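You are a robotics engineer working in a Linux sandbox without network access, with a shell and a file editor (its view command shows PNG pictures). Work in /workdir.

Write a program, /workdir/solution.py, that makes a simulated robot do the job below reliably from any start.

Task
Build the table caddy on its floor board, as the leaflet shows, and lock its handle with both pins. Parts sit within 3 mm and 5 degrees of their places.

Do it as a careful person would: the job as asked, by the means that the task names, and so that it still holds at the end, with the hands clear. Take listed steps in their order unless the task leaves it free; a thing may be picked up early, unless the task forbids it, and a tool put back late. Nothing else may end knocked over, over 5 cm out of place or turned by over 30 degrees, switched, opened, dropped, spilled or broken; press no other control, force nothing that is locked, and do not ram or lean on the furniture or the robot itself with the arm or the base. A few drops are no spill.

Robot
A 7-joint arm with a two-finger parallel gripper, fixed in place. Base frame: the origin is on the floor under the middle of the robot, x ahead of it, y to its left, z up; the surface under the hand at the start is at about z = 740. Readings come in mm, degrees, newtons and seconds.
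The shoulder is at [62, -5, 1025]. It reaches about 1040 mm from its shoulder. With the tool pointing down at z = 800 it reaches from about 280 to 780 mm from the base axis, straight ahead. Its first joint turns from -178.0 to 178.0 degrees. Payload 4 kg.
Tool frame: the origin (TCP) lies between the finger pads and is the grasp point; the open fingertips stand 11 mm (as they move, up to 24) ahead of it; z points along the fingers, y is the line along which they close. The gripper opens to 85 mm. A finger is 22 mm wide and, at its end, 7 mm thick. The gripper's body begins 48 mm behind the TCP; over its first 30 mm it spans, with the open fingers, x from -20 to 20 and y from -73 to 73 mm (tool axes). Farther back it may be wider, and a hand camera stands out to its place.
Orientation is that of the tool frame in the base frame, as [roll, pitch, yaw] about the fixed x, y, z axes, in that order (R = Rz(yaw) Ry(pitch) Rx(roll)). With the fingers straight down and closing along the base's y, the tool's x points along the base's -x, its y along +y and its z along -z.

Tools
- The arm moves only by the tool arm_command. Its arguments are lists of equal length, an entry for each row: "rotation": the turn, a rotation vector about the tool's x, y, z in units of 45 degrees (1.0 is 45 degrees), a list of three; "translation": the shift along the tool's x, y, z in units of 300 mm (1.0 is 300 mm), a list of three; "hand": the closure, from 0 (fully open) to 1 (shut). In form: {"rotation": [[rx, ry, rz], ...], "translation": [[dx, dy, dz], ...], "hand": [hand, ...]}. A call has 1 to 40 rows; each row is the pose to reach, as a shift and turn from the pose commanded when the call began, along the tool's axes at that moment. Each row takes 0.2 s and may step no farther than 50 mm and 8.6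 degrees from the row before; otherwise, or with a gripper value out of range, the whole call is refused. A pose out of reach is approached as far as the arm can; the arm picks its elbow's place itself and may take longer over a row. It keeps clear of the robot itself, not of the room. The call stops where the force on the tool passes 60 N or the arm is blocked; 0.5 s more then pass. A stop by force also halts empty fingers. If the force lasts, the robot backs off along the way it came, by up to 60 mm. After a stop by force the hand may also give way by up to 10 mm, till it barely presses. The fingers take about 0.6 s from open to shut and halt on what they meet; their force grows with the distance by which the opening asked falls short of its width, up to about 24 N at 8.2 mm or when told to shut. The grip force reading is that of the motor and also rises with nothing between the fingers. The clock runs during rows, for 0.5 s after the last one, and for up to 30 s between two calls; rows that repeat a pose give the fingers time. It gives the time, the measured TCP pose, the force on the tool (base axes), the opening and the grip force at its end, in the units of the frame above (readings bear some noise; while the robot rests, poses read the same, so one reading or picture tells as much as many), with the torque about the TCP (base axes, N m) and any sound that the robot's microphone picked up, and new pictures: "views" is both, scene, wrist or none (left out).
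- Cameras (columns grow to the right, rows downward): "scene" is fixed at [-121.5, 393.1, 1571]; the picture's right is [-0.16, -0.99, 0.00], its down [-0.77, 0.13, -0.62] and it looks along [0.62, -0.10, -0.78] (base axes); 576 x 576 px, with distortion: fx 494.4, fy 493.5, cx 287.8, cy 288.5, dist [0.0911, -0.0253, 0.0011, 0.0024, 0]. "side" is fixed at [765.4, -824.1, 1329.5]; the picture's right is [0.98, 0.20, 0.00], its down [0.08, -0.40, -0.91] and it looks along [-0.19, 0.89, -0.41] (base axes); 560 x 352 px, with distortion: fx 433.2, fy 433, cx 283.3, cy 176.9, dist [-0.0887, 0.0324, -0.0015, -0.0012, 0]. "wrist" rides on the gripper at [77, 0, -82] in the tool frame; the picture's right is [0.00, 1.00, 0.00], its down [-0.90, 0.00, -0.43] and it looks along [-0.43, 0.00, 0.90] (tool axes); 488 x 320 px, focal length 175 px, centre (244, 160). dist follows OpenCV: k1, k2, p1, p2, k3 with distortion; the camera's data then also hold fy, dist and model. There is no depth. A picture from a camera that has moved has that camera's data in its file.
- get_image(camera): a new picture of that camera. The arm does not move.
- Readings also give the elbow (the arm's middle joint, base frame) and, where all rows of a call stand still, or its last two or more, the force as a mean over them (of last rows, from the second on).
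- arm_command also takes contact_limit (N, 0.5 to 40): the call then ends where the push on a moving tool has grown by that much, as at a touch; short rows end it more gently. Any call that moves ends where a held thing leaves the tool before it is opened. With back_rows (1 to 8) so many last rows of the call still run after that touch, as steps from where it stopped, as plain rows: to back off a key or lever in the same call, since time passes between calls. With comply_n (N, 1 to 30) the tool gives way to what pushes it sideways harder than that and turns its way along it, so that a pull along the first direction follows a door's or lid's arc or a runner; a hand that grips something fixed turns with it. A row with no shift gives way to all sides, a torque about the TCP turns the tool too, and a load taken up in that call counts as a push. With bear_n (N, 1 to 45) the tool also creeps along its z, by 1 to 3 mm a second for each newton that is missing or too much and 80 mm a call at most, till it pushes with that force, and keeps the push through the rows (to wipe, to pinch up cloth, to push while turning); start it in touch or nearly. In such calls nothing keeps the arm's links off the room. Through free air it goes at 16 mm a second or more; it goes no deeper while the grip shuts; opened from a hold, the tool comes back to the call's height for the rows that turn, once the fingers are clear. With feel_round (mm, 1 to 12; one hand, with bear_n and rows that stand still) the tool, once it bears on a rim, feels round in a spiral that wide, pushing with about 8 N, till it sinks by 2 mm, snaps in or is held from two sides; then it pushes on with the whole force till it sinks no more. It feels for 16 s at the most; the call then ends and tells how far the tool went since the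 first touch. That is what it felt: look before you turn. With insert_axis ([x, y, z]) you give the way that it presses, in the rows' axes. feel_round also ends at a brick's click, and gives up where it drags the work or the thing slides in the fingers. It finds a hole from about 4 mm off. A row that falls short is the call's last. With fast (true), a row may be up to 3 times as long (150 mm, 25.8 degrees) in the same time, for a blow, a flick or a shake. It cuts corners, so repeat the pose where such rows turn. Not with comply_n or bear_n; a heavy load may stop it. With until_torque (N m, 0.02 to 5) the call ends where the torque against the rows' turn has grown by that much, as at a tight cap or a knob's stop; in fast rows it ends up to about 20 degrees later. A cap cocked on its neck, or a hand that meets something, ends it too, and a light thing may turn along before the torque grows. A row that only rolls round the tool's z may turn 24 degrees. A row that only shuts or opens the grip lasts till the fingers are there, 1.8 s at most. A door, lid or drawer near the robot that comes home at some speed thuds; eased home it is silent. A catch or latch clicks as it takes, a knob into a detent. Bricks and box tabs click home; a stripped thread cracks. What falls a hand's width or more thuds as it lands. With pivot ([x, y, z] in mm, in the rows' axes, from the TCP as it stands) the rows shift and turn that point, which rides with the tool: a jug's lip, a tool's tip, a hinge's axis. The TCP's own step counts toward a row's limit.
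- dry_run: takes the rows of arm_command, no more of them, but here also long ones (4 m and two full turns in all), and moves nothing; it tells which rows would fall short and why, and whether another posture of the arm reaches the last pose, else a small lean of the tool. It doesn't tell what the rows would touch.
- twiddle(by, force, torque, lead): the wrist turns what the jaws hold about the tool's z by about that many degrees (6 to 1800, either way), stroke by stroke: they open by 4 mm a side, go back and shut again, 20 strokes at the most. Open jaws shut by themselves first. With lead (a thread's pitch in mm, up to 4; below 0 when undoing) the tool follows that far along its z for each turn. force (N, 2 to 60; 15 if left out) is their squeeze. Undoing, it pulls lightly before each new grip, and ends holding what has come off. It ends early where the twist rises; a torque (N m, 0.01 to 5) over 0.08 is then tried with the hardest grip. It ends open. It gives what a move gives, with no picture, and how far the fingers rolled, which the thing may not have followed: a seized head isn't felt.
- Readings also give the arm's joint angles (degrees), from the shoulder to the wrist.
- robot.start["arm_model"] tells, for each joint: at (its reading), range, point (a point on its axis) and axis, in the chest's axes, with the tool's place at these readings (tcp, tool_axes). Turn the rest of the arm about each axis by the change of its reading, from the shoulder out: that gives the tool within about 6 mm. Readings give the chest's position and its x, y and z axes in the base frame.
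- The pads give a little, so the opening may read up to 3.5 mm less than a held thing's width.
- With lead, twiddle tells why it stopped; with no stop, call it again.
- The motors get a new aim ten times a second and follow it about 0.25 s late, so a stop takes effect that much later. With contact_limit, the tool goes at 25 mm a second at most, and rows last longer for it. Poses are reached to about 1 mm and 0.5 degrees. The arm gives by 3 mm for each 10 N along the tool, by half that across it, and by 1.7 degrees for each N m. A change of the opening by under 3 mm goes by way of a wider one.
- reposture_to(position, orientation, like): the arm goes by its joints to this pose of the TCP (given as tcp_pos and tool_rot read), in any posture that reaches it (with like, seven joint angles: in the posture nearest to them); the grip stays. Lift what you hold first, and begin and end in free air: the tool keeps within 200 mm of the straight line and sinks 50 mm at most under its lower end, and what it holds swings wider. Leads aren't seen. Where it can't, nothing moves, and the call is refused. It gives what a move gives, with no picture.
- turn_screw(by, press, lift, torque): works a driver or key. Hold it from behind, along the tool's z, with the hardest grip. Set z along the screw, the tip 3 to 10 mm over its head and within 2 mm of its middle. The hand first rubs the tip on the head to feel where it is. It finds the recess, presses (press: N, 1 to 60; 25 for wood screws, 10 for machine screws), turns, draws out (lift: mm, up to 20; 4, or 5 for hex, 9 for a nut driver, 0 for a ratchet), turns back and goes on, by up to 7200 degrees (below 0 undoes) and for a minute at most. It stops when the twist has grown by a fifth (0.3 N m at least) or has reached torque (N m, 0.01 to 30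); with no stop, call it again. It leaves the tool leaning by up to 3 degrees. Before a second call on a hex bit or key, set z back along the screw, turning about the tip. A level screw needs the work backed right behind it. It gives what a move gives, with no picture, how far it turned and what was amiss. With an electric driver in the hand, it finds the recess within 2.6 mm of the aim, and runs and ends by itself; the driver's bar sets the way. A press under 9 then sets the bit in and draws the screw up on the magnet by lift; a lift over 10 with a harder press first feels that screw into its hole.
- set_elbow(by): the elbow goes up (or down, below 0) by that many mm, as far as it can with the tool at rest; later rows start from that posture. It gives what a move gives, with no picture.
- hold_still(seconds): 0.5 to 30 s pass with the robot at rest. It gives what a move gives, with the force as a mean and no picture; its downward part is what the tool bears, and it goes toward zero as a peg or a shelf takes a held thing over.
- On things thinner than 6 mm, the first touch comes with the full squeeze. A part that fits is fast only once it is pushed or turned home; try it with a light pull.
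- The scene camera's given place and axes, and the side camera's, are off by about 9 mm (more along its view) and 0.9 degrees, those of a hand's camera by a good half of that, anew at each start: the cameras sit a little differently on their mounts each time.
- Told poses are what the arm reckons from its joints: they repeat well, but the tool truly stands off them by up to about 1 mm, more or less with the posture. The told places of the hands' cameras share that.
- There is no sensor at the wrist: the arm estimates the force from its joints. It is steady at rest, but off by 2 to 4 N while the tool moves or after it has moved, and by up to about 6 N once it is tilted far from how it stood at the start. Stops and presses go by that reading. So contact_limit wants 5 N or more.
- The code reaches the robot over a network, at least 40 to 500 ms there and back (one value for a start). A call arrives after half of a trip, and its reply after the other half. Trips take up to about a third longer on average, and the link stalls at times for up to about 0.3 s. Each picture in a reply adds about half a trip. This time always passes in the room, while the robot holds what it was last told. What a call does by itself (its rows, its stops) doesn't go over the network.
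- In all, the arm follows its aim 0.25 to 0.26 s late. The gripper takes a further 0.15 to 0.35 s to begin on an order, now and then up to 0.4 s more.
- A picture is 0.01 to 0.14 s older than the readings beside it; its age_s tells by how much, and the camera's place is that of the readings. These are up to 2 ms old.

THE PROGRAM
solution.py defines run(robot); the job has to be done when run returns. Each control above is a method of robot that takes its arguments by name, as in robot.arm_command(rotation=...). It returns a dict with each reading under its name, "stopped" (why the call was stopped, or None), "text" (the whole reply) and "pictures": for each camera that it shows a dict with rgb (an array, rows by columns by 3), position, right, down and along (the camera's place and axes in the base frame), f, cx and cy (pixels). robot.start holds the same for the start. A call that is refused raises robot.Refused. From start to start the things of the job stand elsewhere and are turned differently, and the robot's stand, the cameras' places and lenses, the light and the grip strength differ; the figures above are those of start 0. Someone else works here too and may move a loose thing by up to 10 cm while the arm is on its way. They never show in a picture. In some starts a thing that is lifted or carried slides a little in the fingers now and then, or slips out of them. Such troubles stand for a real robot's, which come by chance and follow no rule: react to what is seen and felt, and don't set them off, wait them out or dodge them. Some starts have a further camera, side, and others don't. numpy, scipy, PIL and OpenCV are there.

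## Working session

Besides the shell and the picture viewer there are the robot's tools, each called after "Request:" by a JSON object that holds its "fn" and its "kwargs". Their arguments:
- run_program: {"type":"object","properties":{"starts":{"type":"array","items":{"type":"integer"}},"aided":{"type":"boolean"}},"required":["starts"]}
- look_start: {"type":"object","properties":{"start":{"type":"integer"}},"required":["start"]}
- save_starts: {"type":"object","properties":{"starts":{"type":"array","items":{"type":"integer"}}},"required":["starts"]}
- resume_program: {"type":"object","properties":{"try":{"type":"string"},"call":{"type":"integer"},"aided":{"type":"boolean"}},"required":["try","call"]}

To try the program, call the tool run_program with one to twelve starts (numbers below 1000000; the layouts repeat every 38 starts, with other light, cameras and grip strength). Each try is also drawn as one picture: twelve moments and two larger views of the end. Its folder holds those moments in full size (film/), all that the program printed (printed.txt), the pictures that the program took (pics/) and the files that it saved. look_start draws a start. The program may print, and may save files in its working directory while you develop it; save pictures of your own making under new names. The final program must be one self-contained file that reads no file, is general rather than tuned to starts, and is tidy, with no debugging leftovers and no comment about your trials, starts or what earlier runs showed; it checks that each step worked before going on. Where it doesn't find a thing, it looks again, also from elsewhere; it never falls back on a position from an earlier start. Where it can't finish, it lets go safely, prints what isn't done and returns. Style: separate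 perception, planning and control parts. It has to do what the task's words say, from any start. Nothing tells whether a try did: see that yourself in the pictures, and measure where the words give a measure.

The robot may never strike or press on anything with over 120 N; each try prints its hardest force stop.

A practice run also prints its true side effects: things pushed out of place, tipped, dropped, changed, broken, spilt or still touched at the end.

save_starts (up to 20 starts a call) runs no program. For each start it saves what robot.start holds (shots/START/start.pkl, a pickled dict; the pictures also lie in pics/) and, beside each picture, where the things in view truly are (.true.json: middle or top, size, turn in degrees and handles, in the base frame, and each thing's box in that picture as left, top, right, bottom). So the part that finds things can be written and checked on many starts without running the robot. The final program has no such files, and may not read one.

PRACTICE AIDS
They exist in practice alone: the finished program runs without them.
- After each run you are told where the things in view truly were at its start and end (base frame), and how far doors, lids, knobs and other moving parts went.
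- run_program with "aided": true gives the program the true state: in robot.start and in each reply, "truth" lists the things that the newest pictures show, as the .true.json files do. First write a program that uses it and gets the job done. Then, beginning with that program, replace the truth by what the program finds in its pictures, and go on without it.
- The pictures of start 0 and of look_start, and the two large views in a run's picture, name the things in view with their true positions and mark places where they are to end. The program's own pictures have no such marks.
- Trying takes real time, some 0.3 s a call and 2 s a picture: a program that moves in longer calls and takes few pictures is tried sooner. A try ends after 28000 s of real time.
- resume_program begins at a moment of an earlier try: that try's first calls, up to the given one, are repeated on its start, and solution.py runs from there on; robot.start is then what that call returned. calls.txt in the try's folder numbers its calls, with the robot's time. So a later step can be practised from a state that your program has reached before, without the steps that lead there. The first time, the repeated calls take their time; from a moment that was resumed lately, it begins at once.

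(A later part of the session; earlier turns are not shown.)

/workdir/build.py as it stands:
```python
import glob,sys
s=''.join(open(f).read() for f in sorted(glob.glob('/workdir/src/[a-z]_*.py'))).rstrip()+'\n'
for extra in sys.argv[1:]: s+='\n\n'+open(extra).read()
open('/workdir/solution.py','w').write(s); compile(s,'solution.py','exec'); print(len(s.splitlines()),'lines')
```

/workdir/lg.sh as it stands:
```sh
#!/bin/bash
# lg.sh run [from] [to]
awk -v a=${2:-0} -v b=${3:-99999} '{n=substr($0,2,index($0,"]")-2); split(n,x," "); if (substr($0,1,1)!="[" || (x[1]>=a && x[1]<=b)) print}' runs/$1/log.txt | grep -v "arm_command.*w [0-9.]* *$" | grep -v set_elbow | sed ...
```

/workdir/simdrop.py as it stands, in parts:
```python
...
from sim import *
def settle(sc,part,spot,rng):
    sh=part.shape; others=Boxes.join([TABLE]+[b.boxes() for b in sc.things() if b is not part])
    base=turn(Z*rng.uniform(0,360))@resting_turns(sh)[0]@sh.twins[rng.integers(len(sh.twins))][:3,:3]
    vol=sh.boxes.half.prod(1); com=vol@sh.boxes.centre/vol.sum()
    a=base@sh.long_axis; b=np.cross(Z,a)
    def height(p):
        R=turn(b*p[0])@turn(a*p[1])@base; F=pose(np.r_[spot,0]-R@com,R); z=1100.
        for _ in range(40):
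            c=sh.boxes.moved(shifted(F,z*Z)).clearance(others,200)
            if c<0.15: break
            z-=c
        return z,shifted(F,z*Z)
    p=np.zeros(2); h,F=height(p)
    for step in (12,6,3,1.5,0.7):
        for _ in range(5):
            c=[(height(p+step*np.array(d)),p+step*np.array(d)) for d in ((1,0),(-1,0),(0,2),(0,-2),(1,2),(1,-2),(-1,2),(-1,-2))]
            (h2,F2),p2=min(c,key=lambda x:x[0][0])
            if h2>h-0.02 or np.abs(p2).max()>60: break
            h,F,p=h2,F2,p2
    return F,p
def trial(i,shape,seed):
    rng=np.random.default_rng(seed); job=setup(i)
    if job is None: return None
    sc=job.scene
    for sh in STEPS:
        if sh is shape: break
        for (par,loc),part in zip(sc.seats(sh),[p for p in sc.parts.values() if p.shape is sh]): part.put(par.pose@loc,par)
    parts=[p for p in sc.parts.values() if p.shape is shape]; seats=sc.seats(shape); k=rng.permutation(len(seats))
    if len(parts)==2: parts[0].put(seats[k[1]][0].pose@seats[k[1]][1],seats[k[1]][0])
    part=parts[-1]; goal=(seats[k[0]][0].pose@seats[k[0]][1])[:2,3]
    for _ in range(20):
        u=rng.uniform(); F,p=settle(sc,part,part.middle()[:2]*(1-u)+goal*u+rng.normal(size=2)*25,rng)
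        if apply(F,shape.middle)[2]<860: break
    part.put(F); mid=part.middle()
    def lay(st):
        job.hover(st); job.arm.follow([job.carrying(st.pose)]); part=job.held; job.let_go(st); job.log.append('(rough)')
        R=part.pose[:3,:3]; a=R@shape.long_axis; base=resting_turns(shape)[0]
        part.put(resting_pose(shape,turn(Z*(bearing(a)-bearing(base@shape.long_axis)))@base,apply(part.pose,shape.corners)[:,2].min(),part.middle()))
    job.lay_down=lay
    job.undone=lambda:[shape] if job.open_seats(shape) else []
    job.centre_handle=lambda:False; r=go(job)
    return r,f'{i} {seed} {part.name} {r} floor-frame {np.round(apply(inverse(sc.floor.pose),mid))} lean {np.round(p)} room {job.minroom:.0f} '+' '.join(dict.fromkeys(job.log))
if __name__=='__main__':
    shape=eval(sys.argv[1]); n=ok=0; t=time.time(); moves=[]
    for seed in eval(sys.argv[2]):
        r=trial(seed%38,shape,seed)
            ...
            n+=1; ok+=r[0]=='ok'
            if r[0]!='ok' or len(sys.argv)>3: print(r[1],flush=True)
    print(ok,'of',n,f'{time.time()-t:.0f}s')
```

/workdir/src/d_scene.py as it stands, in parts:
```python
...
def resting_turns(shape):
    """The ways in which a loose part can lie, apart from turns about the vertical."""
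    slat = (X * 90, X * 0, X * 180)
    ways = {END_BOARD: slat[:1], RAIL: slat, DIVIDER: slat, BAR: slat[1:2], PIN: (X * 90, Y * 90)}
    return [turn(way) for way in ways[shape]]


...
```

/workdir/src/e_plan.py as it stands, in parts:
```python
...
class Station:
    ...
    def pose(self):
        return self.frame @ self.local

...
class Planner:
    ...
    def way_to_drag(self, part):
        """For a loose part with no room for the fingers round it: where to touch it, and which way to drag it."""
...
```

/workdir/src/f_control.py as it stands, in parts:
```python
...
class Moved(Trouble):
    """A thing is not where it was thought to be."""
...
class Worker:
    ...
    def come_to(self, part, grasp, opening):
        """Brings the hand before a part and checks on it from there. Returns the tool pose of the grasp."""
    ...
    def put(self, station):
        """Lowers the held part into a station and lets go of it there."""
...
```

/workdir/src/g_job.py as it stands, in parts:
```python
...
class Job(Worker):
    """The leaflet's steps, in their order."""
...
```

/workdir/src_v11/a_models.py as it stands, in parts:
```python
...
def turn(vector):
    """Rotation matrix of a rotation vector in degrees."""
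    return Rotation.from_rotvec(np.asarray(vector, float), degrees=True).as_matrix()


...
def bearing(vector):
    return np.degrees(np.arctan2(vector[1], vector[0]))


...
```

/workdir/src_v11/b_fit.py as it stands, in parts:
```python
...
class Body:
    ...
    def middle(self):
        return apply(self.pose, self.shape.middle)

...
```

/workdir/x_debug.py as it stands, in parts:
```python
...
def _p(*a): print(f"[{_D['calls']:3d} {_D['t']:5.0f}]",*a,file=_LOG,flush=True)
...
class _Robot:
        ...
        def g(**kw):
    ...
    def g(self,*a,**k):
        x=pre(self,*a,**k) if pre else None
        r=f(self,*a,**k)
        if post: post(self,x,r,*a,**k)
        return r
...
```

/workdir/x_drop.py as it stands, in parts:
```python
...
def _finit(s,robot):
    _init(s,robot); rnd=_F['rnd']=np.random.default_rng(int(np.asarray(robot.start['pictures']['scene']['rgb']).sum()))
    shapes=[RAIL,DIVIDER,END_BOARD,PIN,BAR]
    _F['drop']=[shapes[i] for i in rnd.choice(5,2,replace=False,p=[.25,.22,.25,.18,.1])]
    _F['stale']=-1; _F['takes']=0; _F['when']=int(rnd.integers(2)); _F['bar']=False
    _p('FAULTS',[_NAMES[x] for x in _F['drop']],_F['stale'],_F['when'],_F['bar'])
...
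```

```bash
cd /workdir && cat sim.py
```

```text
"""Kinematic dry run of the job logic."""
from dev import *
import sys
class R:
    class Refused(Exception): pass
    def __init__(s,i): s.start=start(i)
LEAF=pickle.load(open('v/leaf.pkl','rb'))
def setup(i):
    job=Job(R(i)); sc=job.scene; B=true_bodies(i); t=truth(i)
    sc.floor.put(B['floor'].pose); 
    for k in KITS: sc.kits[k].put(B[k].pose)
    if 'bar' in B: sc.bar.put(B['bar'].pose)
    else: return None
    L=LEAF[i]; mid=apply(L,LEAFLET.middle)[:2] if i!=21 else (560,534)
    sc.leaflet.put(flat(*mid,741,-45)@pose((0,-72,0)))
    sc.placed|={sc.floor,sc.leaflet,sc.bar,*sc.kits.values()}
    arm=job.arm; job.log=[]; job.minroom=99
    def follow(path,**k):
        path=np.array(list(path)); rooms,rolls=job.reach.judge(np.concatenate([arm.pose[None],path])); rolls=np.unwrap(rolls,period=360)
        arm.joints=list(arm.joints); arm.joints[6]+=rolls[-1]-rolls[0]; arm.pose=arm.hand.local=path[-1]; job.minroom=min(job.minroom,rooms.min()); return True
    arm.follow=follow
    def set_opening(w): arm.width=w if w else job.want
    arm.set_opening=set_opening
    arm.pose=arm.hand.local=job.lookout(sc.floor.middle(),1000,60); arm.joints=[0]*6+[job.reach.judge(arm.pose[None])[1][0]]
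    job.look=lambda *a:[]; job.check_on=lambda *a,**k:None; job.measure_hold=lambda *a:Hold(True,False,False); job.raise_elbow=lambda:None; job.inspect=lambda:None
    sc.follow_up=lambda *a,**k:True; sc.follow_drag=lambda *a:0.0; sc.follow_hold=lambda *a,**k:(True,0); job.seek=lambda *a:None
    def push_in(st,off): follow([job.carrying(st.pose)]); return 0
    job.push_in=push_in
    take=job.take
    def tk(part,g): job.want=g.width; take(part,g)
    job.take=tk
    lg=job.let_go
    def let_go(st):
        g=job.grasp; job.log.append(f"{job.held.name[:1]}{'' if st.parent in (sc.floor,sc.bar) else '>'+(st.parent.name[0] if st.parent else 'T')}:w{g.width:.0f}t{np.degrees(np.arccos(min(1,-(st.pose@g.tool)[2,2]))):.0f}"+(str(np.round(apply(g.tool,Z*fingertip(g.width))[1:]).astype(int).tolist()).replace(' ','') if job.held.shape is PIN else '')); lg(st)
    job.let_go=let_go
    def tinit(s,*a): Exception.__init__(s,*a); job.log.append('!!'+str(a[0])[:25])
    Trouble.__init__=tinit
    return job
def go(job):
    try: job.build(); return 'ok'
    except GiveUp as e: return 'FAIL'
if __name__=='__main__':
    for i in eval(sys.argv[1]):
        t=time.time(); job=setup(i)
        if job is None: print(i,'no truth'); continue
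        r=go(job); print(i,r,f'room {job.minroom:.0f} {time.time()-t:.0f}s',' '.join(x for x in job.log if not x.endswith('t0') or '>' in x),flush=True)
```

```bash
cd /workdir && python - <<'E'
s=open('simdrop.py').read()
s=s.replace("""    job.lay_down=lay
""","""    job.lay_down=lay
    def drag(part,g,st):
        job.aim=st.pose@g.tool; job.want=0; job.come_to(part,g,0); job.log.append(f'DRAG{st.run:.0f}t{np.degrees(np.arccos(min(1,-job.aim[2,2]))):.0f}')
        R=part.pose[:3,:3]; yaw=bearing(R@shape.long_axis)-bearing(resting_turns(shape)[0]@shape.long_axis)
        part.put(settle(sc,part,(part.middle()-st.run*st.way_in)[:2],rng,turn(Z*yaw)@resting_turns(shape)[0])[0])
    job.drag=drag; sc.read_bar_roll=lambda *a:False
""").replace("def settle(sc,part,spot,rng):","def settle(sc,part,spot,rng,given=None):").replace("    vol=sh.boxes","    if given is not None: base=given\n    vol=sh.boxes").replace("if r[0]!='ok' or len(sys.argv)>3","if r[0]!='ok' or 'DRAG' in r[1] or len(sys.argv)>3")
open('simdrop.py','w').write(s)
E
export OMP_NUM_THREADS=1 OPENBLAS_NUM_THREADS=1; (timeout 560 python simdrop.py PIN "range(0,80)" > o1.txt 2>&1 &) ; timeout 560 python simdrop.py RAIL "range(0,40)" > o2.txt 2>&1; cut -c1-230 o1.txt o2.txt
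```

```text
5 5 pin 2 FAIL floor-frame [32. 32. 50.] lean [60. 48.] room 99 !!no way to bring the pin 2
11 11 side rail 2 ok floor-frame [ 85. 224.  -3.] lean [0. 0.] room 6 DRAG30t0 !!the side rail 2 is not wh s>e:w36t45 s:w8t15
```

```bash
cd /workdir && cat > x_force.py <<'E'
_fetch2=Job.fetch; _DR=set()
def _ffetch2(s,parts,goals):
    for part in parts if not s.held else []:
        if part.parent is None and part not in _DR:
            _DR.add(part); t=time.process_time(); touch,station=s.planner.way_to_drag(part); _p('PLAN',time.process_time()-t,bool(touch))
            if touch:
                s.drag(part,touch,station); raise Moved(part)
    return _fetch2(s,parts,goals)
Job.fetch=_ffetch2
E
sed 's/p=\[.25,.22,.25,.18,.1\]/p=[.2,.25,.1,.44,.01]/' x_drop.py > x_drop2.py; python build.py x_debug.py x_drop2.py x_force.py
```

```text
2888 lines
```

Request:
{"fn": "run_program", "kwargs": {"starts": [604,326,612,613,614,615]}}

```text
start 604: the program ran to its end; ended at 547 s after 248 calls; force stops 0; side effects: caddy side on the floor; picture: runs/043_start604/film.png
truly, at the start (base frame, mm): caddy floor middle [440.0, 415.0, 748.0], turned 53.0 degrees; end board middle [200.0, 684.0, 845.0], turned 61.0 degrees; side rail middle [588.0, 227.0, 767.0], turned 31.0 degrees; end board middle [257.0, 653.0, 845.0], turned 61.0 degrees; side rail middle [618.0, 177.0, 767.0], turned 31.0 degrees; short divider middle [165.0, 555.0, 767.0], turned -29.0 degrees; handle bar middle [780.0, 113.0, 748.0], turned -156.0 degrees; locking pin middle [264.0, 529.0, 779.0], turned -29.0 degrees; locking pin middle [303.0, 600.0, 779.0], turned -29.0 degrees
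truly, at the end (base frame, mm): caddy floor middle [440.0, 414.0, 748.0], turned 53.0 degrees; end board middle [496.0, 490.0, 834.0], turned -37.0 degrees; side rail middle [334.0, 342.0, 4.0], turned -47.0 degrees; end board middle [383.0, 338.0, 834.0], turned 143.0 degrees; side rail middle [473.0, 390.0, 798.0], turned 53.0 degrees; short divider middle [165.0, 555.0, 767.0], turned -29.0 degrees; handle bar middle [780.0, 113.0, 748.0], turned -156.0 degrees; locking pin middle [264.0, 529.0, 779.0], turned -29.0 degrees; locking pin middle [303.0, 600.0, 779.0], turned -29.0 degrees; parts board middle [232.0, 616.0, 757.0], turned -29.0 degrees; caddy leaflet middle [661.0, 594.0, 873.0], turned -46.0 degrees
Stopped: the side rail 1 is nowhere to be seen. Not done: 1 x side rail, 1 x divider, 1 x handle bar, 2 x locking pin, the final check.
troubles: 3 ['138:side rail 1 has slid too far in the ', '167:side rail 1 is not where it was', '209:side rail 1 is not where it was'] t 547.1

start 326: the program ran to its end; ended at 1730 s after 938 calls; force stops 0; side effects: none; picture: runs/043_start326/film.png
truly, at the start (base frame, mm): caddy floor middle [305.0, 420.0, 748.0], turned -52.0 degrees; end board middle [162.0, 755.0, 845.0], turned 25.0 degrees; side rail middle [579.0, 295.0, 767.0], turned 43.0 degrees; end board middle [189.0, 696.0, 845.0], turned 25.0 degrees; side rail middle [619.0, 252.0, 767.0], turned 43.0 degrees; short divider middle [57.0, 674.0, 767.0], turned -65.0 degrees; handle bar middle [630.0, 163.0, 748.0], turned -137.0 degrees; locking pin middle [121.0, 594.0, 779.0], turned -65.0 degrees; locking pin middle [194.0, 627.0, 779.0], turned -65.0 degrees; parts board middle [146.0, 682.0, 757.0], turned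 -65.0 degrees
truly, at the end (base frame, mm): caddy floor middle [301.0, 428.0, 748.0], turned -52.0 degrees; end board middle [243.0, 503.0, 834.0], turned -142.0 degrees; side rail middle [334.0, 453.0, 798.0], turned -52.0 degrees; end board middle [359.0, 353.0, 834.0], turned 38.0 degrees; side rail middle [268.0, 402.0, 798.0], turned -52.0 degrees; short divider middle [301.0, 427.0, 798.0], turned -142.0 degrees; handle bar middle [300.0, 428.0, 901.0], turned -52.0 degrees; locking pin middle [235.0, 511.0, 913.0], turned -52.0 degrees; locking pin middle [365.0, 345.0, 913.0], turned -52.0 degrees; parts board middle [144.0, 680.0, 757.0], turned -65.0 degrees; parts board middle [569.0, 306.0, 750.0], turned -47.0 degrees; caddy leaflet middle [589.0, 670.0, 873.0], turned -44.0 degrees
The caddy is built and its handle is locked with both pins.
troubles: 14 ['76:end board 1 is not where it was', '108:end board 1 is not where it was', '146:end board 1 is not where it was', '268:side rail 1 is not where it was'] t 1728.3

start 612: the program ran to its end; ended at 1339 s after 725 calls; force stops 0; side effects: none; picture: runs/043_start612/film.png
truly, at the start (base frame, mm): caddy floor middle [386.0, 458.0, 748.0], turned -141.0 degrees; end board middle [147.0, 684.0, 845.0], turned 31.0 degrees; side rail middle [599.0, 185.0, 767.0], turned 64.0 degrees; end board middle [181.0, 628.0, 845.0], turned 31.0 degrees; side rail middle [651.0, 159.0, 767.0], turned 64.0 degrees; short divider middle [51.0, 591.0, 767.0], turned -59.0 degrees; handle bar middle [395.0, 299.0, 748.0], turned 36.0 degrees; locking pin middle [125.0, 518.0, 779.0], turned -59.0 degrees; locking pin middle [193.0, 560.0, 779.0], turned -59.0 degrees; parts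 board middle [140.0, 609.0, 757.0], turned -59.0 degrees; caddy leaflet middle [558.0, 629.0, 873.0], turned -44.0 degrees; parts board middle [585.0, 191.0, 750.0], turned -26.0 degrees
truly, at the end (base frame, mm): caddy floor middle [385.0, 459.0, 748.0], turned -142.0 degrees; end board middle [460.0, 518.0, 834.0], turned 128.0 degrees; side rail middle [412.0, 426.0, 798.0], turned 38.0 degrees; end board middle [311.0, 400.0, 834.0], turned -52.0 degrees; side rail middle [359.0, 492.0, 798.0], turned -142.0 degrees; short divider middle [386.0, 459.0, 798.0], turned -52.0 degrees; handle bar middle [386.0, 460.0, 901.0], turned 38.0 degrees; locking pin middle [468.0, 525.0, 913.0], turned -142.0 degrees; locking pin middle [303.0, 394.0, 913.0], turned -141.0 degrees; caddy leaflet middle [558.0, 629.0, 873.0], turned -44.0 degrees; parts board middle [139.0, 609.0, 757.0], turned -59.0 degrees; parts board middle [585.0, 191.0, 750.0], turned -26.0 degrees
The caddy is built and its handle is locked with both pins.
troubles: 10 ['107:side rail 2 is not where it was', '139:side rail 2 is not where it was', '295:handle bar is not where it was', '447:pin 1 is not where it was'] t 1338.7

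start 613: the program ran to its end; ended at 973 s after 603 calls; force stops 0; side effects: none; picture: runs/043_start613/film.png
truly, at the start (base frame, mm): caddy floor middle [338.0, 386.0, 748.0], turned -37.0 degrees; end board middle [157.0, 706.0, 845.0], turned 57.0 degrees; side rail middle [581.0, 218.0, 767.0], turned 42.0 degrees; end board middle [211.0, 671.0, 845.0], turned 57.0 degrees; side rail middle [619.0, 175.0, 767.0], turned 42.0 degrees; short divider middle [111.0, 581.0, 767.0], turned -33.0 degrees; handle bar middle [524.0, 436.0, 753.0], turned 142.0 degrees; locking pin middle [209.0, 547.0, 779.0], turned -33.0 degrees; locking pin middle [252.0, 615.0, 779.0], turned -33.0 degrees; parts board middle [183.0, 636.0, 757.0], turned -33.0 degrees
truly, at the end (base frame, mm): caddy floor middle [336.0, 386.0, 748.0], turned -38.0 degrees; end board middle [262.0, 445.0, 834.0], turned 52.0 degrees; side rail middle [362.0, 419.0, 798.0], turned 142.0 degrees; end board middle [411.0, 328.0, 834.0], turned 52.0 degrees; side rail middle [310.0, 353.0, 798.0], turned 142.0 degrees; short divider middle [337.0, 386.0, 798.0], turned -128.0 degrees; handle bar middle [337.0, 385.0, 901.0], turned 142.0 degrees; locking pin middle [254.0, 451.0, 913.0], turned 142.0 degrees; locking pin middle [421.0, 320.0, 913.0], turned -38.0 degrees; caddy leaflet middle [615.0, 589.0, 873.0], turned -45.0 degrees; parts board middle [570.0, 230.0, 750.0], turned -48.0 degrees; parts board middle [183.0, 636.0, 757.0], turned -33.0 degrees
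The caddy is built and its handle is locked with both pins.
troubles: 4 ['216:divider is not where it was', '281:handle bar is not where it was', '446:pin 1 is not where it was', '477:pin 1 is not where it was'] t 972.7

start 614: the program ran to its end; ended at 1455 s after 807 calls; force stops 0; side effects: none; picture: runs/043_start614/film.png
truly, at the start (base frame, mm): caddy floor middle [443.0, 392.0, 748.0], turned -178.0 degrees; end board middle [293.0, 716.0, 845.0], turned 55.0 degrees; side rail middle [684.0, 244.0, 767.0], turned 46.0 degrees; end board middle [346.0, 679.0, 845.0], turned 55.0 degrees; side rail middle [726.0, 204.0, 767.0], turned 46.0 degrees; short divider middle [242.0, 593.0, 767.0], turned -35.0 degrees; handle bar middle [592.0, 262.0, 757.0], turned 29.0 degrees; locking pin middle [338.0, 555.0, 779.0], turned -35.0 degrees; locking pin middle [384.0, 621.0, 779.0], turned -35.0 degrees; parts board middle [316.0, 645.0, 757.0], turned -35.0 degrees
truly, at the end (base frame, mm): caddy floor middle [443.0, 392.0, 748.0], turned -178.0 degrees; end board middle [348.0, 389.0, 834.0], turned 92.0 degrees; side rail middle [442.0, 434.0, 798.0], turned 2.0 degrees; end board middle [538.0, 395.0, 834.0], turned 92.0 degrees; side rail middle [444.0, 350.0, 798.0], turned -178.0 degrees; short divider middle [443.0, 392.0, 798.0], turned -88.0 degrees; handle bar middle [444.0, 392.0, 901.0], turned -178.0 degrees; locking pin middle [550.0, 394.0, 913.0], turned -179.0 degrees; locking pin middle [338.0, 389.0, 913.0], turned 2.0 degrees; caddy leaflet middle [740.0, 552.0, 873.0], turned -43.0 degrees; parts board middle [673.0, 255.0, 750.0], turned -44.0 degrees; parts board middle [316.0, 645.0, 757.0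], turned -35.0 degrees
The caddy is built and its handle is locked with both pins.
troubles: 7 ['107:side rail 2 is not where it was', '139:side rail 2 is not where it was', '213:side rail 2 is not where it was', '409:handle bar is not where it was'] t 1454.1

start 615: the program ran to its end; ended at 1248 s after 780 calls; force stops 0; side effects: none; picture: runs/043_start615/film.png
truly, at the start (base frame, mm): caddy floor middle [425.0, 328.0, 748.0], turned 13.0 degrees; end board middle [222.0, 632.0, 845.0], turned 36.0 degrees; side rail middle [675.0, 132.0, 767.0], turned 49.0 degrees; end board middle [261.0, 580.0, 845.0], turned 36.0 degrees; side rail middle [718.0, 94.0, 767.0], turned 49.0 degrees; short divider middle [136.0, 531.0, 767.0], turned -54.0 degrees; handle bar middle [698.0, 221.0, 757.0], turned 41.0 degrees; locking pin middle [215.0, 465.0, 779.0], turned -54.0 degrees; locking pin middle [280.0, 513.0, 779.0], turned -54.0 degrees; parts board middle [663.0, 142.0, 750.0], turned -41.0 degrees
truly, at the end (base frame, mm): caddy floor middle [426.0, 328.0, 748.0], turned 14.0 degrees; end board middle [518.0, 350.0, 834.0], turned -76.0 degrees; side rail middle [416.0, 369.0, 798.0], turned 13.0 degrees; end board middle [334.0, 306.0, 834.0], turned 104.0 degrees; side rail middle [436.0, 288.0, 798.0], turned 13.0 degrees; short divider middle [426.0, 328.0, 798.0], turned 103.0 degrees; handle bar middle [426.0, 328.0, 901.0], turned 13.0 degrees; locking pin middle [323.0, 304.0, 913.0], turned 13.0 degrees; locking pin middle [529.0, 353.0, 913.0], turned 13.0 degrees; caddy leaflet middle [584.0, 575.0, 873.0], turned -45.0 degrees; parts board middle [663.0, 143.0, 750.0], turned -41.0 degrees; parts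 board middle [221.0, 556.0, 757.0], turned -54.0 degrees
The caddy is built and its handle is locked with both pins.
troubles: 5 ['110:side rail 1 is not where it was', '251:handle bar is not where it was', '287:handle bar is not where it was', '479:pin 1 is not where it was'] t 1247.4
```

```bash
cd /workdir && for s in 604 326 612 613 614 615; do echo "== $s"; grep -A12 "DRAGPART" runs/043_start$s/log.txt | grep "DRAGPART\|EXAMINE\|dragged\|contact\|stopped\|find\|TROUBLE.*shift" | sed 's/  */ /g; s/\[ /[/g; s/stopped in.*//' | cut -c1-130; done; ./lg.sh 043_start604 125 215
```

```text
== 604
[158 292] DRAGPART side rail 1 30.0 [-0.7 -0.71 0. ] w0 tip[14. -0. 18.] tilt0 [571.01 294.54 767.89]
[165 302] arm_command 6 [571.2 309.4 808.7] F [-2.7 0. 0.8] w 0.0 
[167 308] dragged [591.9 330.4 831.9]
[177 316] find side rail 1 True [575.85 306.87 754.58 65.01 67.12 73.87] 0.91 
[177 316] EXAMINE [575.85 306.87 754.58]
[189 337] find side rail 1 True [575.8 306.66 753.91 68.97 71.97 70.53] 0.87 
== 326
[98 205] DRAGPART end board 1 30.0 [-0.72 0.62 -0.33] w0 tip[7. 10. 68.] tilt25 [186.71 827.48 764.38]
[108 234] dragged [208. 779.5 822.6]
[118 245] EXAMINE [205.95 810.85 762.7 ]
[130 262] find end board 1 True [210.77 733.55 771.65 -14.08 -124.63 -110.1 ] 0.97 
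[290 551] DRAGPART side rail 1 30.0 [0.82 -0.58 0. ] w0 tip[14. 0. 18.] tilt0 [546.98 314.46 766.92]
[297 575] arm_command 6 [555. 325.9 808.9] F [-0.3 -0.7 -0.8] w 0.0 
[299 581] dragged [530.1 343. 837.1]
[309 591] EXAMINE [545.36 316.55 765.09]
[321 608] find side rail 1 True [536.79 321.76 753.12 47.69 -95.56 -95.35] 0.89 
[438 844] DRAGPART side rail 2 30.0 [0.61 0.8 0. ] w0 tip[14. 0. 18.] tilt0 [496.56 309.33 767.09]
[445 866] arm_command 6 [510.4 311.1 808.7] F [-0.4 0.3 0.4] w 0.0 
[447 871] dragged [492.5 286.8 846. ]
[457 883] EXAMINE [505.91 289.93 766.77]
[469 900] find side rail 2 True [479.15 286.11 767.15 0.13 0.08 7.81] 0.99 
[540 1030] DRAGPART handle bar 30.0 [-0.02 -1. 0. ] w0 tip[-0. 0. 8.] tilt0 [629.71 162.86 747.44]
[547 1050] arm_command 6 [629.4 161.9 779.8] F [-0.6 -0.6 0.6] w 0.0 
[549 1055] dragged [629.6 191.6 816.1]
[559 1065] EXAMINE [614.35 176.12 748.89]
[571 1082] find handle bar True [630.79 191.78 747.71 -0.84 0.95 -135.59] 0.97 
[747 1378] DRAGPART pin 2 30.0 [-0.01 -0.94 -0.33] w0 tip[-6. 9. 4.] tilt25 [219.52 546.71 749.11]
[752 1394] TROUBLE the pin 2 has shifted
== 612
[130 246] DRAGPART side rail 2 30.0 [0.46 0.89 0. ] w0 tip[14. -0. 18.] tilt0 [634.73 174.94 766.54]
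[137 268] arm_command 6 [641.9 185.7 808.8] F [0.2 0.2 1.4] w 0.0 
[139 274] dragged [627.7 158.8 845.3]
[149 283] EXAMINE [632.99 172.84 766.32]
[161 299] find side rail 2 True [620.61 149.42 767.1 -0.15 -0.14 62.29] 0.93 
[286 504] DRAGPART handle bar 30.0 [-0.76 -0.56 -0.33] w0 tip[-0. -0. 8.] tilt0 [395.12 298.45 747.79]
[293 524] arm_command 6 [393.6 298.5 779.7] F [0.4 0. 1.2] w 0.0 
[295 530] dragged [417.1 314.6 818.5]
[305 539] EXAMINE [394.35 298.46 747.62]
[317 555] find handle bar True [417.18 315.55 748.14 -0.08 -0.26 -143.49] 0.96 
[470 785] DRAGPART pin 1 30.0 [-0.03 -1. 0. ] w0 tip[8. -0. 4.] tilt0 [279.47 496.22 748.08]
[477 807] arm_command 6 [277.5 497.2 779.8] F [0.2 0.4 1.6] w 0.0 
[479 812] dragged [279.9 527.1 818.2]
[489 822] find pin 1 True [282.5 522.58 741.9 -74.94 -66.87 -69.28] 1.00 
[489 822] EXAMINE [282.76 526.47 741.76]
[501 842] find pin 1 True [281.77 520.78 747.88 -70.59 -68.46 -70.57] 0.96 
== 613
[272 448] DRAGPART handle bar 30.0 [0.75 -0.58 -0.33] w0 tip[-0. -0. 8.] tilt0 [524.24 435.82 753.05]
[279 465] arm_command 6 [524. 436.5 785.7] F [-0.5 -0.9 0.6] w 0.0 
[281 470] dragged [502.3 454.1 821. ]
[291 479] EXAMINE [524.73 437.85 754.46]
[303 494] find handle bar True [503.31 454.33 752.35 0.41 -2.35 -37.1 ] 0.98 
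[468 735] DRAGPART pin 1 30.0 [-0.64 0.77 0. ] w0 tip[8. -0. 4.] tilt0 [300.83 610.72 748.36]
[475 758] arm_command 6 [301.6 610.6 783.2] F [0.1 -0.8 1.6] w 0.0 
[477 764] dragged [320.4 587.1 806.7]
[487 773] EXAMINE [310.75 598.41 741.51]
[499 788] find pin 1 True [307.27 597.78 743.8 45.71 97.33 97.33] 0.96 
== 614
[130 239] DRAGPART side rail 2 30.0 [0.65 0.68 -0.33] w0 tip[-8. 11. -0.] tilt25 [716.58 222.52 762.15]
[137 262] arm_command 6 [717.9 223.4 792.2] F [-0.2 -1. 1.4] w 0.0 
[139 267] dragged [699.1 187.9 821. ]
[149 278] EXAMINE [715.92 222.04 762.61]
[161 293] find side rail 2 True [697.08 202.36 762.11 55.76 -130.26 -70.92] 0.99 
[400 743] DRAGPART handle bar 30.0 [0.49 -0.87 0. ] w0 tip[0. 0. 8.] tilt0 [591.77 263.94 756.58]
[407 763] arm_command 6 [593.3 263.7 789.9] F [-0.3 -0.4 0.5] w 0.0 
[409 768] dragged [578.6 288.9 827.4]
[419 778] EXAMINE [575.93 289.4 756.26]
[431 793] find handle bar True [576.01 289.09 756.61 2.98 0.87 35.02] 0.91 
[629 1133] DRAGPART pin 2 30.0 [-0.88 0.48 0. ] w0 tip[0. 7. -2.] tilt25 [410.08 781.69 743.82]
[636 1154] arm_command 6 [402.7 768.8 773.2] F [-0.1 -2. 3.6] w 0.0 
[638 1159] dragged [421.5 739.5 805.3]
[648 1169] EXAMINE [436.25 763.87 744.21]
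[660 1184] find pin 2 True [433.32 760.39 743.95 -87.89 22.61 -22.75] 0.98 
== 615
[242 421] DRAGPART handle bar 30.0 [0.63 -0.71 -0.33] w0 tip[-0. 0. 8.] tilt0 [696.2 220.15 756.68]
[249 437] arm_command 6 [696.8 221.3 789.1] F [1.5 -0.4 0.9] w 0.0 
[251 442] dragged [678.4 241.6 826.2]
[261 451] EXAMINE [676.83 239.92 756.19]
[273 465] find handle bar True [677.35 239.82 756.96 0.3 -0.97 -137.9 ] 0.98 
[502 797] DRAGPART pin 1 30.0 [0.29 -0.96 0. ] w0 tip[12. 8. 4.] tilt25 [407.78 402.5 748.01]
[511 826] arm_command 6 [407.7 405.8 782.4] F [-1.6 2.1 2. ] w 0.0 
[513 832] dragged [395.4 445.5 805.2]
[523 841] EXAMINE [406.67 401.53 748.03]
[536 858] find pin 1 True [401.59 411.21 744.09 60.98 80.88 80.88] 0.99 
[127 224] follow_up side rail 1 True moved [-0.18 0.2 0.08 0.18 0.03 -0.01] wr1.00/143 sc0.74/46 
[134 235] taken w 7.9 [22.2 45.8 -1.3 80.3 1.2 54. 7.3]
[134 235] PUT floor board [0. -42. 42. 0. 0. 180.] w8 tip[-20. 0. -8.] tilt0
[138 244] hold side rail 1 True 9.9 slid [3.36 -0.22 16.53 0.01 -23.17 -0.08] wr0.90/110 sc0.98/57 
[138 244] TROUBLE the side rail 1 has slid too far in the fingers
[143 251] hold side rail 1 True 9.9 slid [4.71 -0.65 25.09 0.09 -22.99 -0.01] sc0.88/27 wr0.92/108 si0.84/44 
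[143 251] follow_up floor board True moved [0.13 0.22 -0.95 0.01 -0.02 -0.02] sc1.00/62 wr0.80/98 si0.97/97 
[143 251] follow_up end kit True moved [0.02 -0.04 -0.26 0.08 0. 0.01] sc0.94/198 wr0.94/101 si0.91/204 
[143 251] follow_up handle bar True moved [0.11 -0.06 -0.04 -0.08 -0. -0. ] sc0.98/48 wr0.00/0 si1.00/41 
[143 251] PUT None [570.85 294.9 766.87 0. 0. 90. ] w8 tip[-24. -0. 16.] tilt23
[147 279] hold side rail 1 True 0.0 slid [5.59 0.34 24.54 -0.17 -22.98 -0.1 ] wr0.98/110 sc1.00/55 
[151 283] hold side rail 1 True 0.0 slid [5.63 0.59 24.36 -0.25 -22.88 -0.09] wr1.00/107 sc1.00/52 
[153 287] arm_command 5 [570.6 260.8 804.8] F [-1.7 -0.4 1.7] w 7.9  5 touch
[153 287] pushed: short 1.0 off [0.33 -0.54 1.02 -0.35 -0.2 -0.1 ] [2.8 49.2 -21.5 87.7 -9.4 38.7 80.7]
[158 292] follow_up side rail 1 True moved [-0.36 -0.16 1.02 -0.36 -0.25 0.2 ] wr1.00/148 sc0.89/61 
[158 292] PLAN 1.6819575789999988 True
[158 292] DRAGPART side rail 1 30.0 [-0.7 -0.71 0. ] w0 tip[14. -0. 18.] tilt0 [571.01 294.54 767.89]
[163 298] follow_up side rail 1 True moved [0.58 -0.47 0.34 -0.52 -0.02 0.05] wr1.00/93 sc0.96/62 
[165 302] arm_command 6 [571.2 309.4 808.7] F [-2.7 0. 0.8] w 0.0  6 touch
[167 308] dragged [591.9 330.4 831.9]
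[167 308] TROUBLE the side rail 1 is not where it was
[167 308] SEEK side rail 1 [571.48 295.12 768.24]
[177 316] follow_up side rail 1 False moved [0. 0. 0. 0. 0. 0.] wr0.22/109 sc0.36/62 wr0.20/74 
[177 316] find side rail 1 True [575.85 306.87 754.58 65.01 67.12 73.87] 0.91 
[177 316] EXAMINE [575.85 306.87 754.58]
[189 337] find side rail 1 True [575.8 306.66 753.91 68.97 71.97 70.53] 0.87 
[189 337] TAKE side rail 1 w36 tip[31. 5. 0.] tilt60
[195 379] follow_up side rail 1 True moved [-0.93 -0.48 -0.35 -0.58 0.05 0.05] wr0.92/141 sc0.65/46 
[202 390] taken w 36.0 [-0.2 63.2 -9.1 86.9 -69.1 57.2 142.5]
[202 390] PUT None [506.9 145.14 864.87 69.28 69.28 -69.28] w36 tip[31. 5. 0.] tilt30
[206 397] hold side rail 1 True 0.0 slid [-0.07 -0.15 0.27 -0.09 -0.1 0.05] wr0.84/102 sc0.88/65 
[207 400] arm_command 11 [524.1 145.2 864.1] F [-1. 0.9 -1.9] w 0.0  11: the held thing left the to ['heard: thud, thud']
[209 404] TROUBLE the side rail 1 is not where it was
[209 404] SEEK side rail 1 [506.84 145.39 874.48]
 File "solution.py", line 2741, in run
 job.build()
 ~~~~~~~~~^^
 File "solution.py", line 2697, in build
 self.recover(trouble)
 ~~~~~~~~~~~~^^^^^^^^^
 File "solution.py", line 2688, in recover
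 self.seek(body)
 ~~~~~~~~~^^^^^^
 File "solution.py", line 2796, in g
 r=f(self,*a,**k)
 File "solution.py", line 2146, in seek
 raise GiveUp(f"the {body.name} is nowhere to be seen")
<run_path>.GiveUp: the side rail 1 is nowhere to be seen
```

```bash
cd /workdir && cp -r src src_v12 && python build.py x_debug.py && awk 'length>120' src/*.py | wc -l
```

```text
2837 lines
0
```

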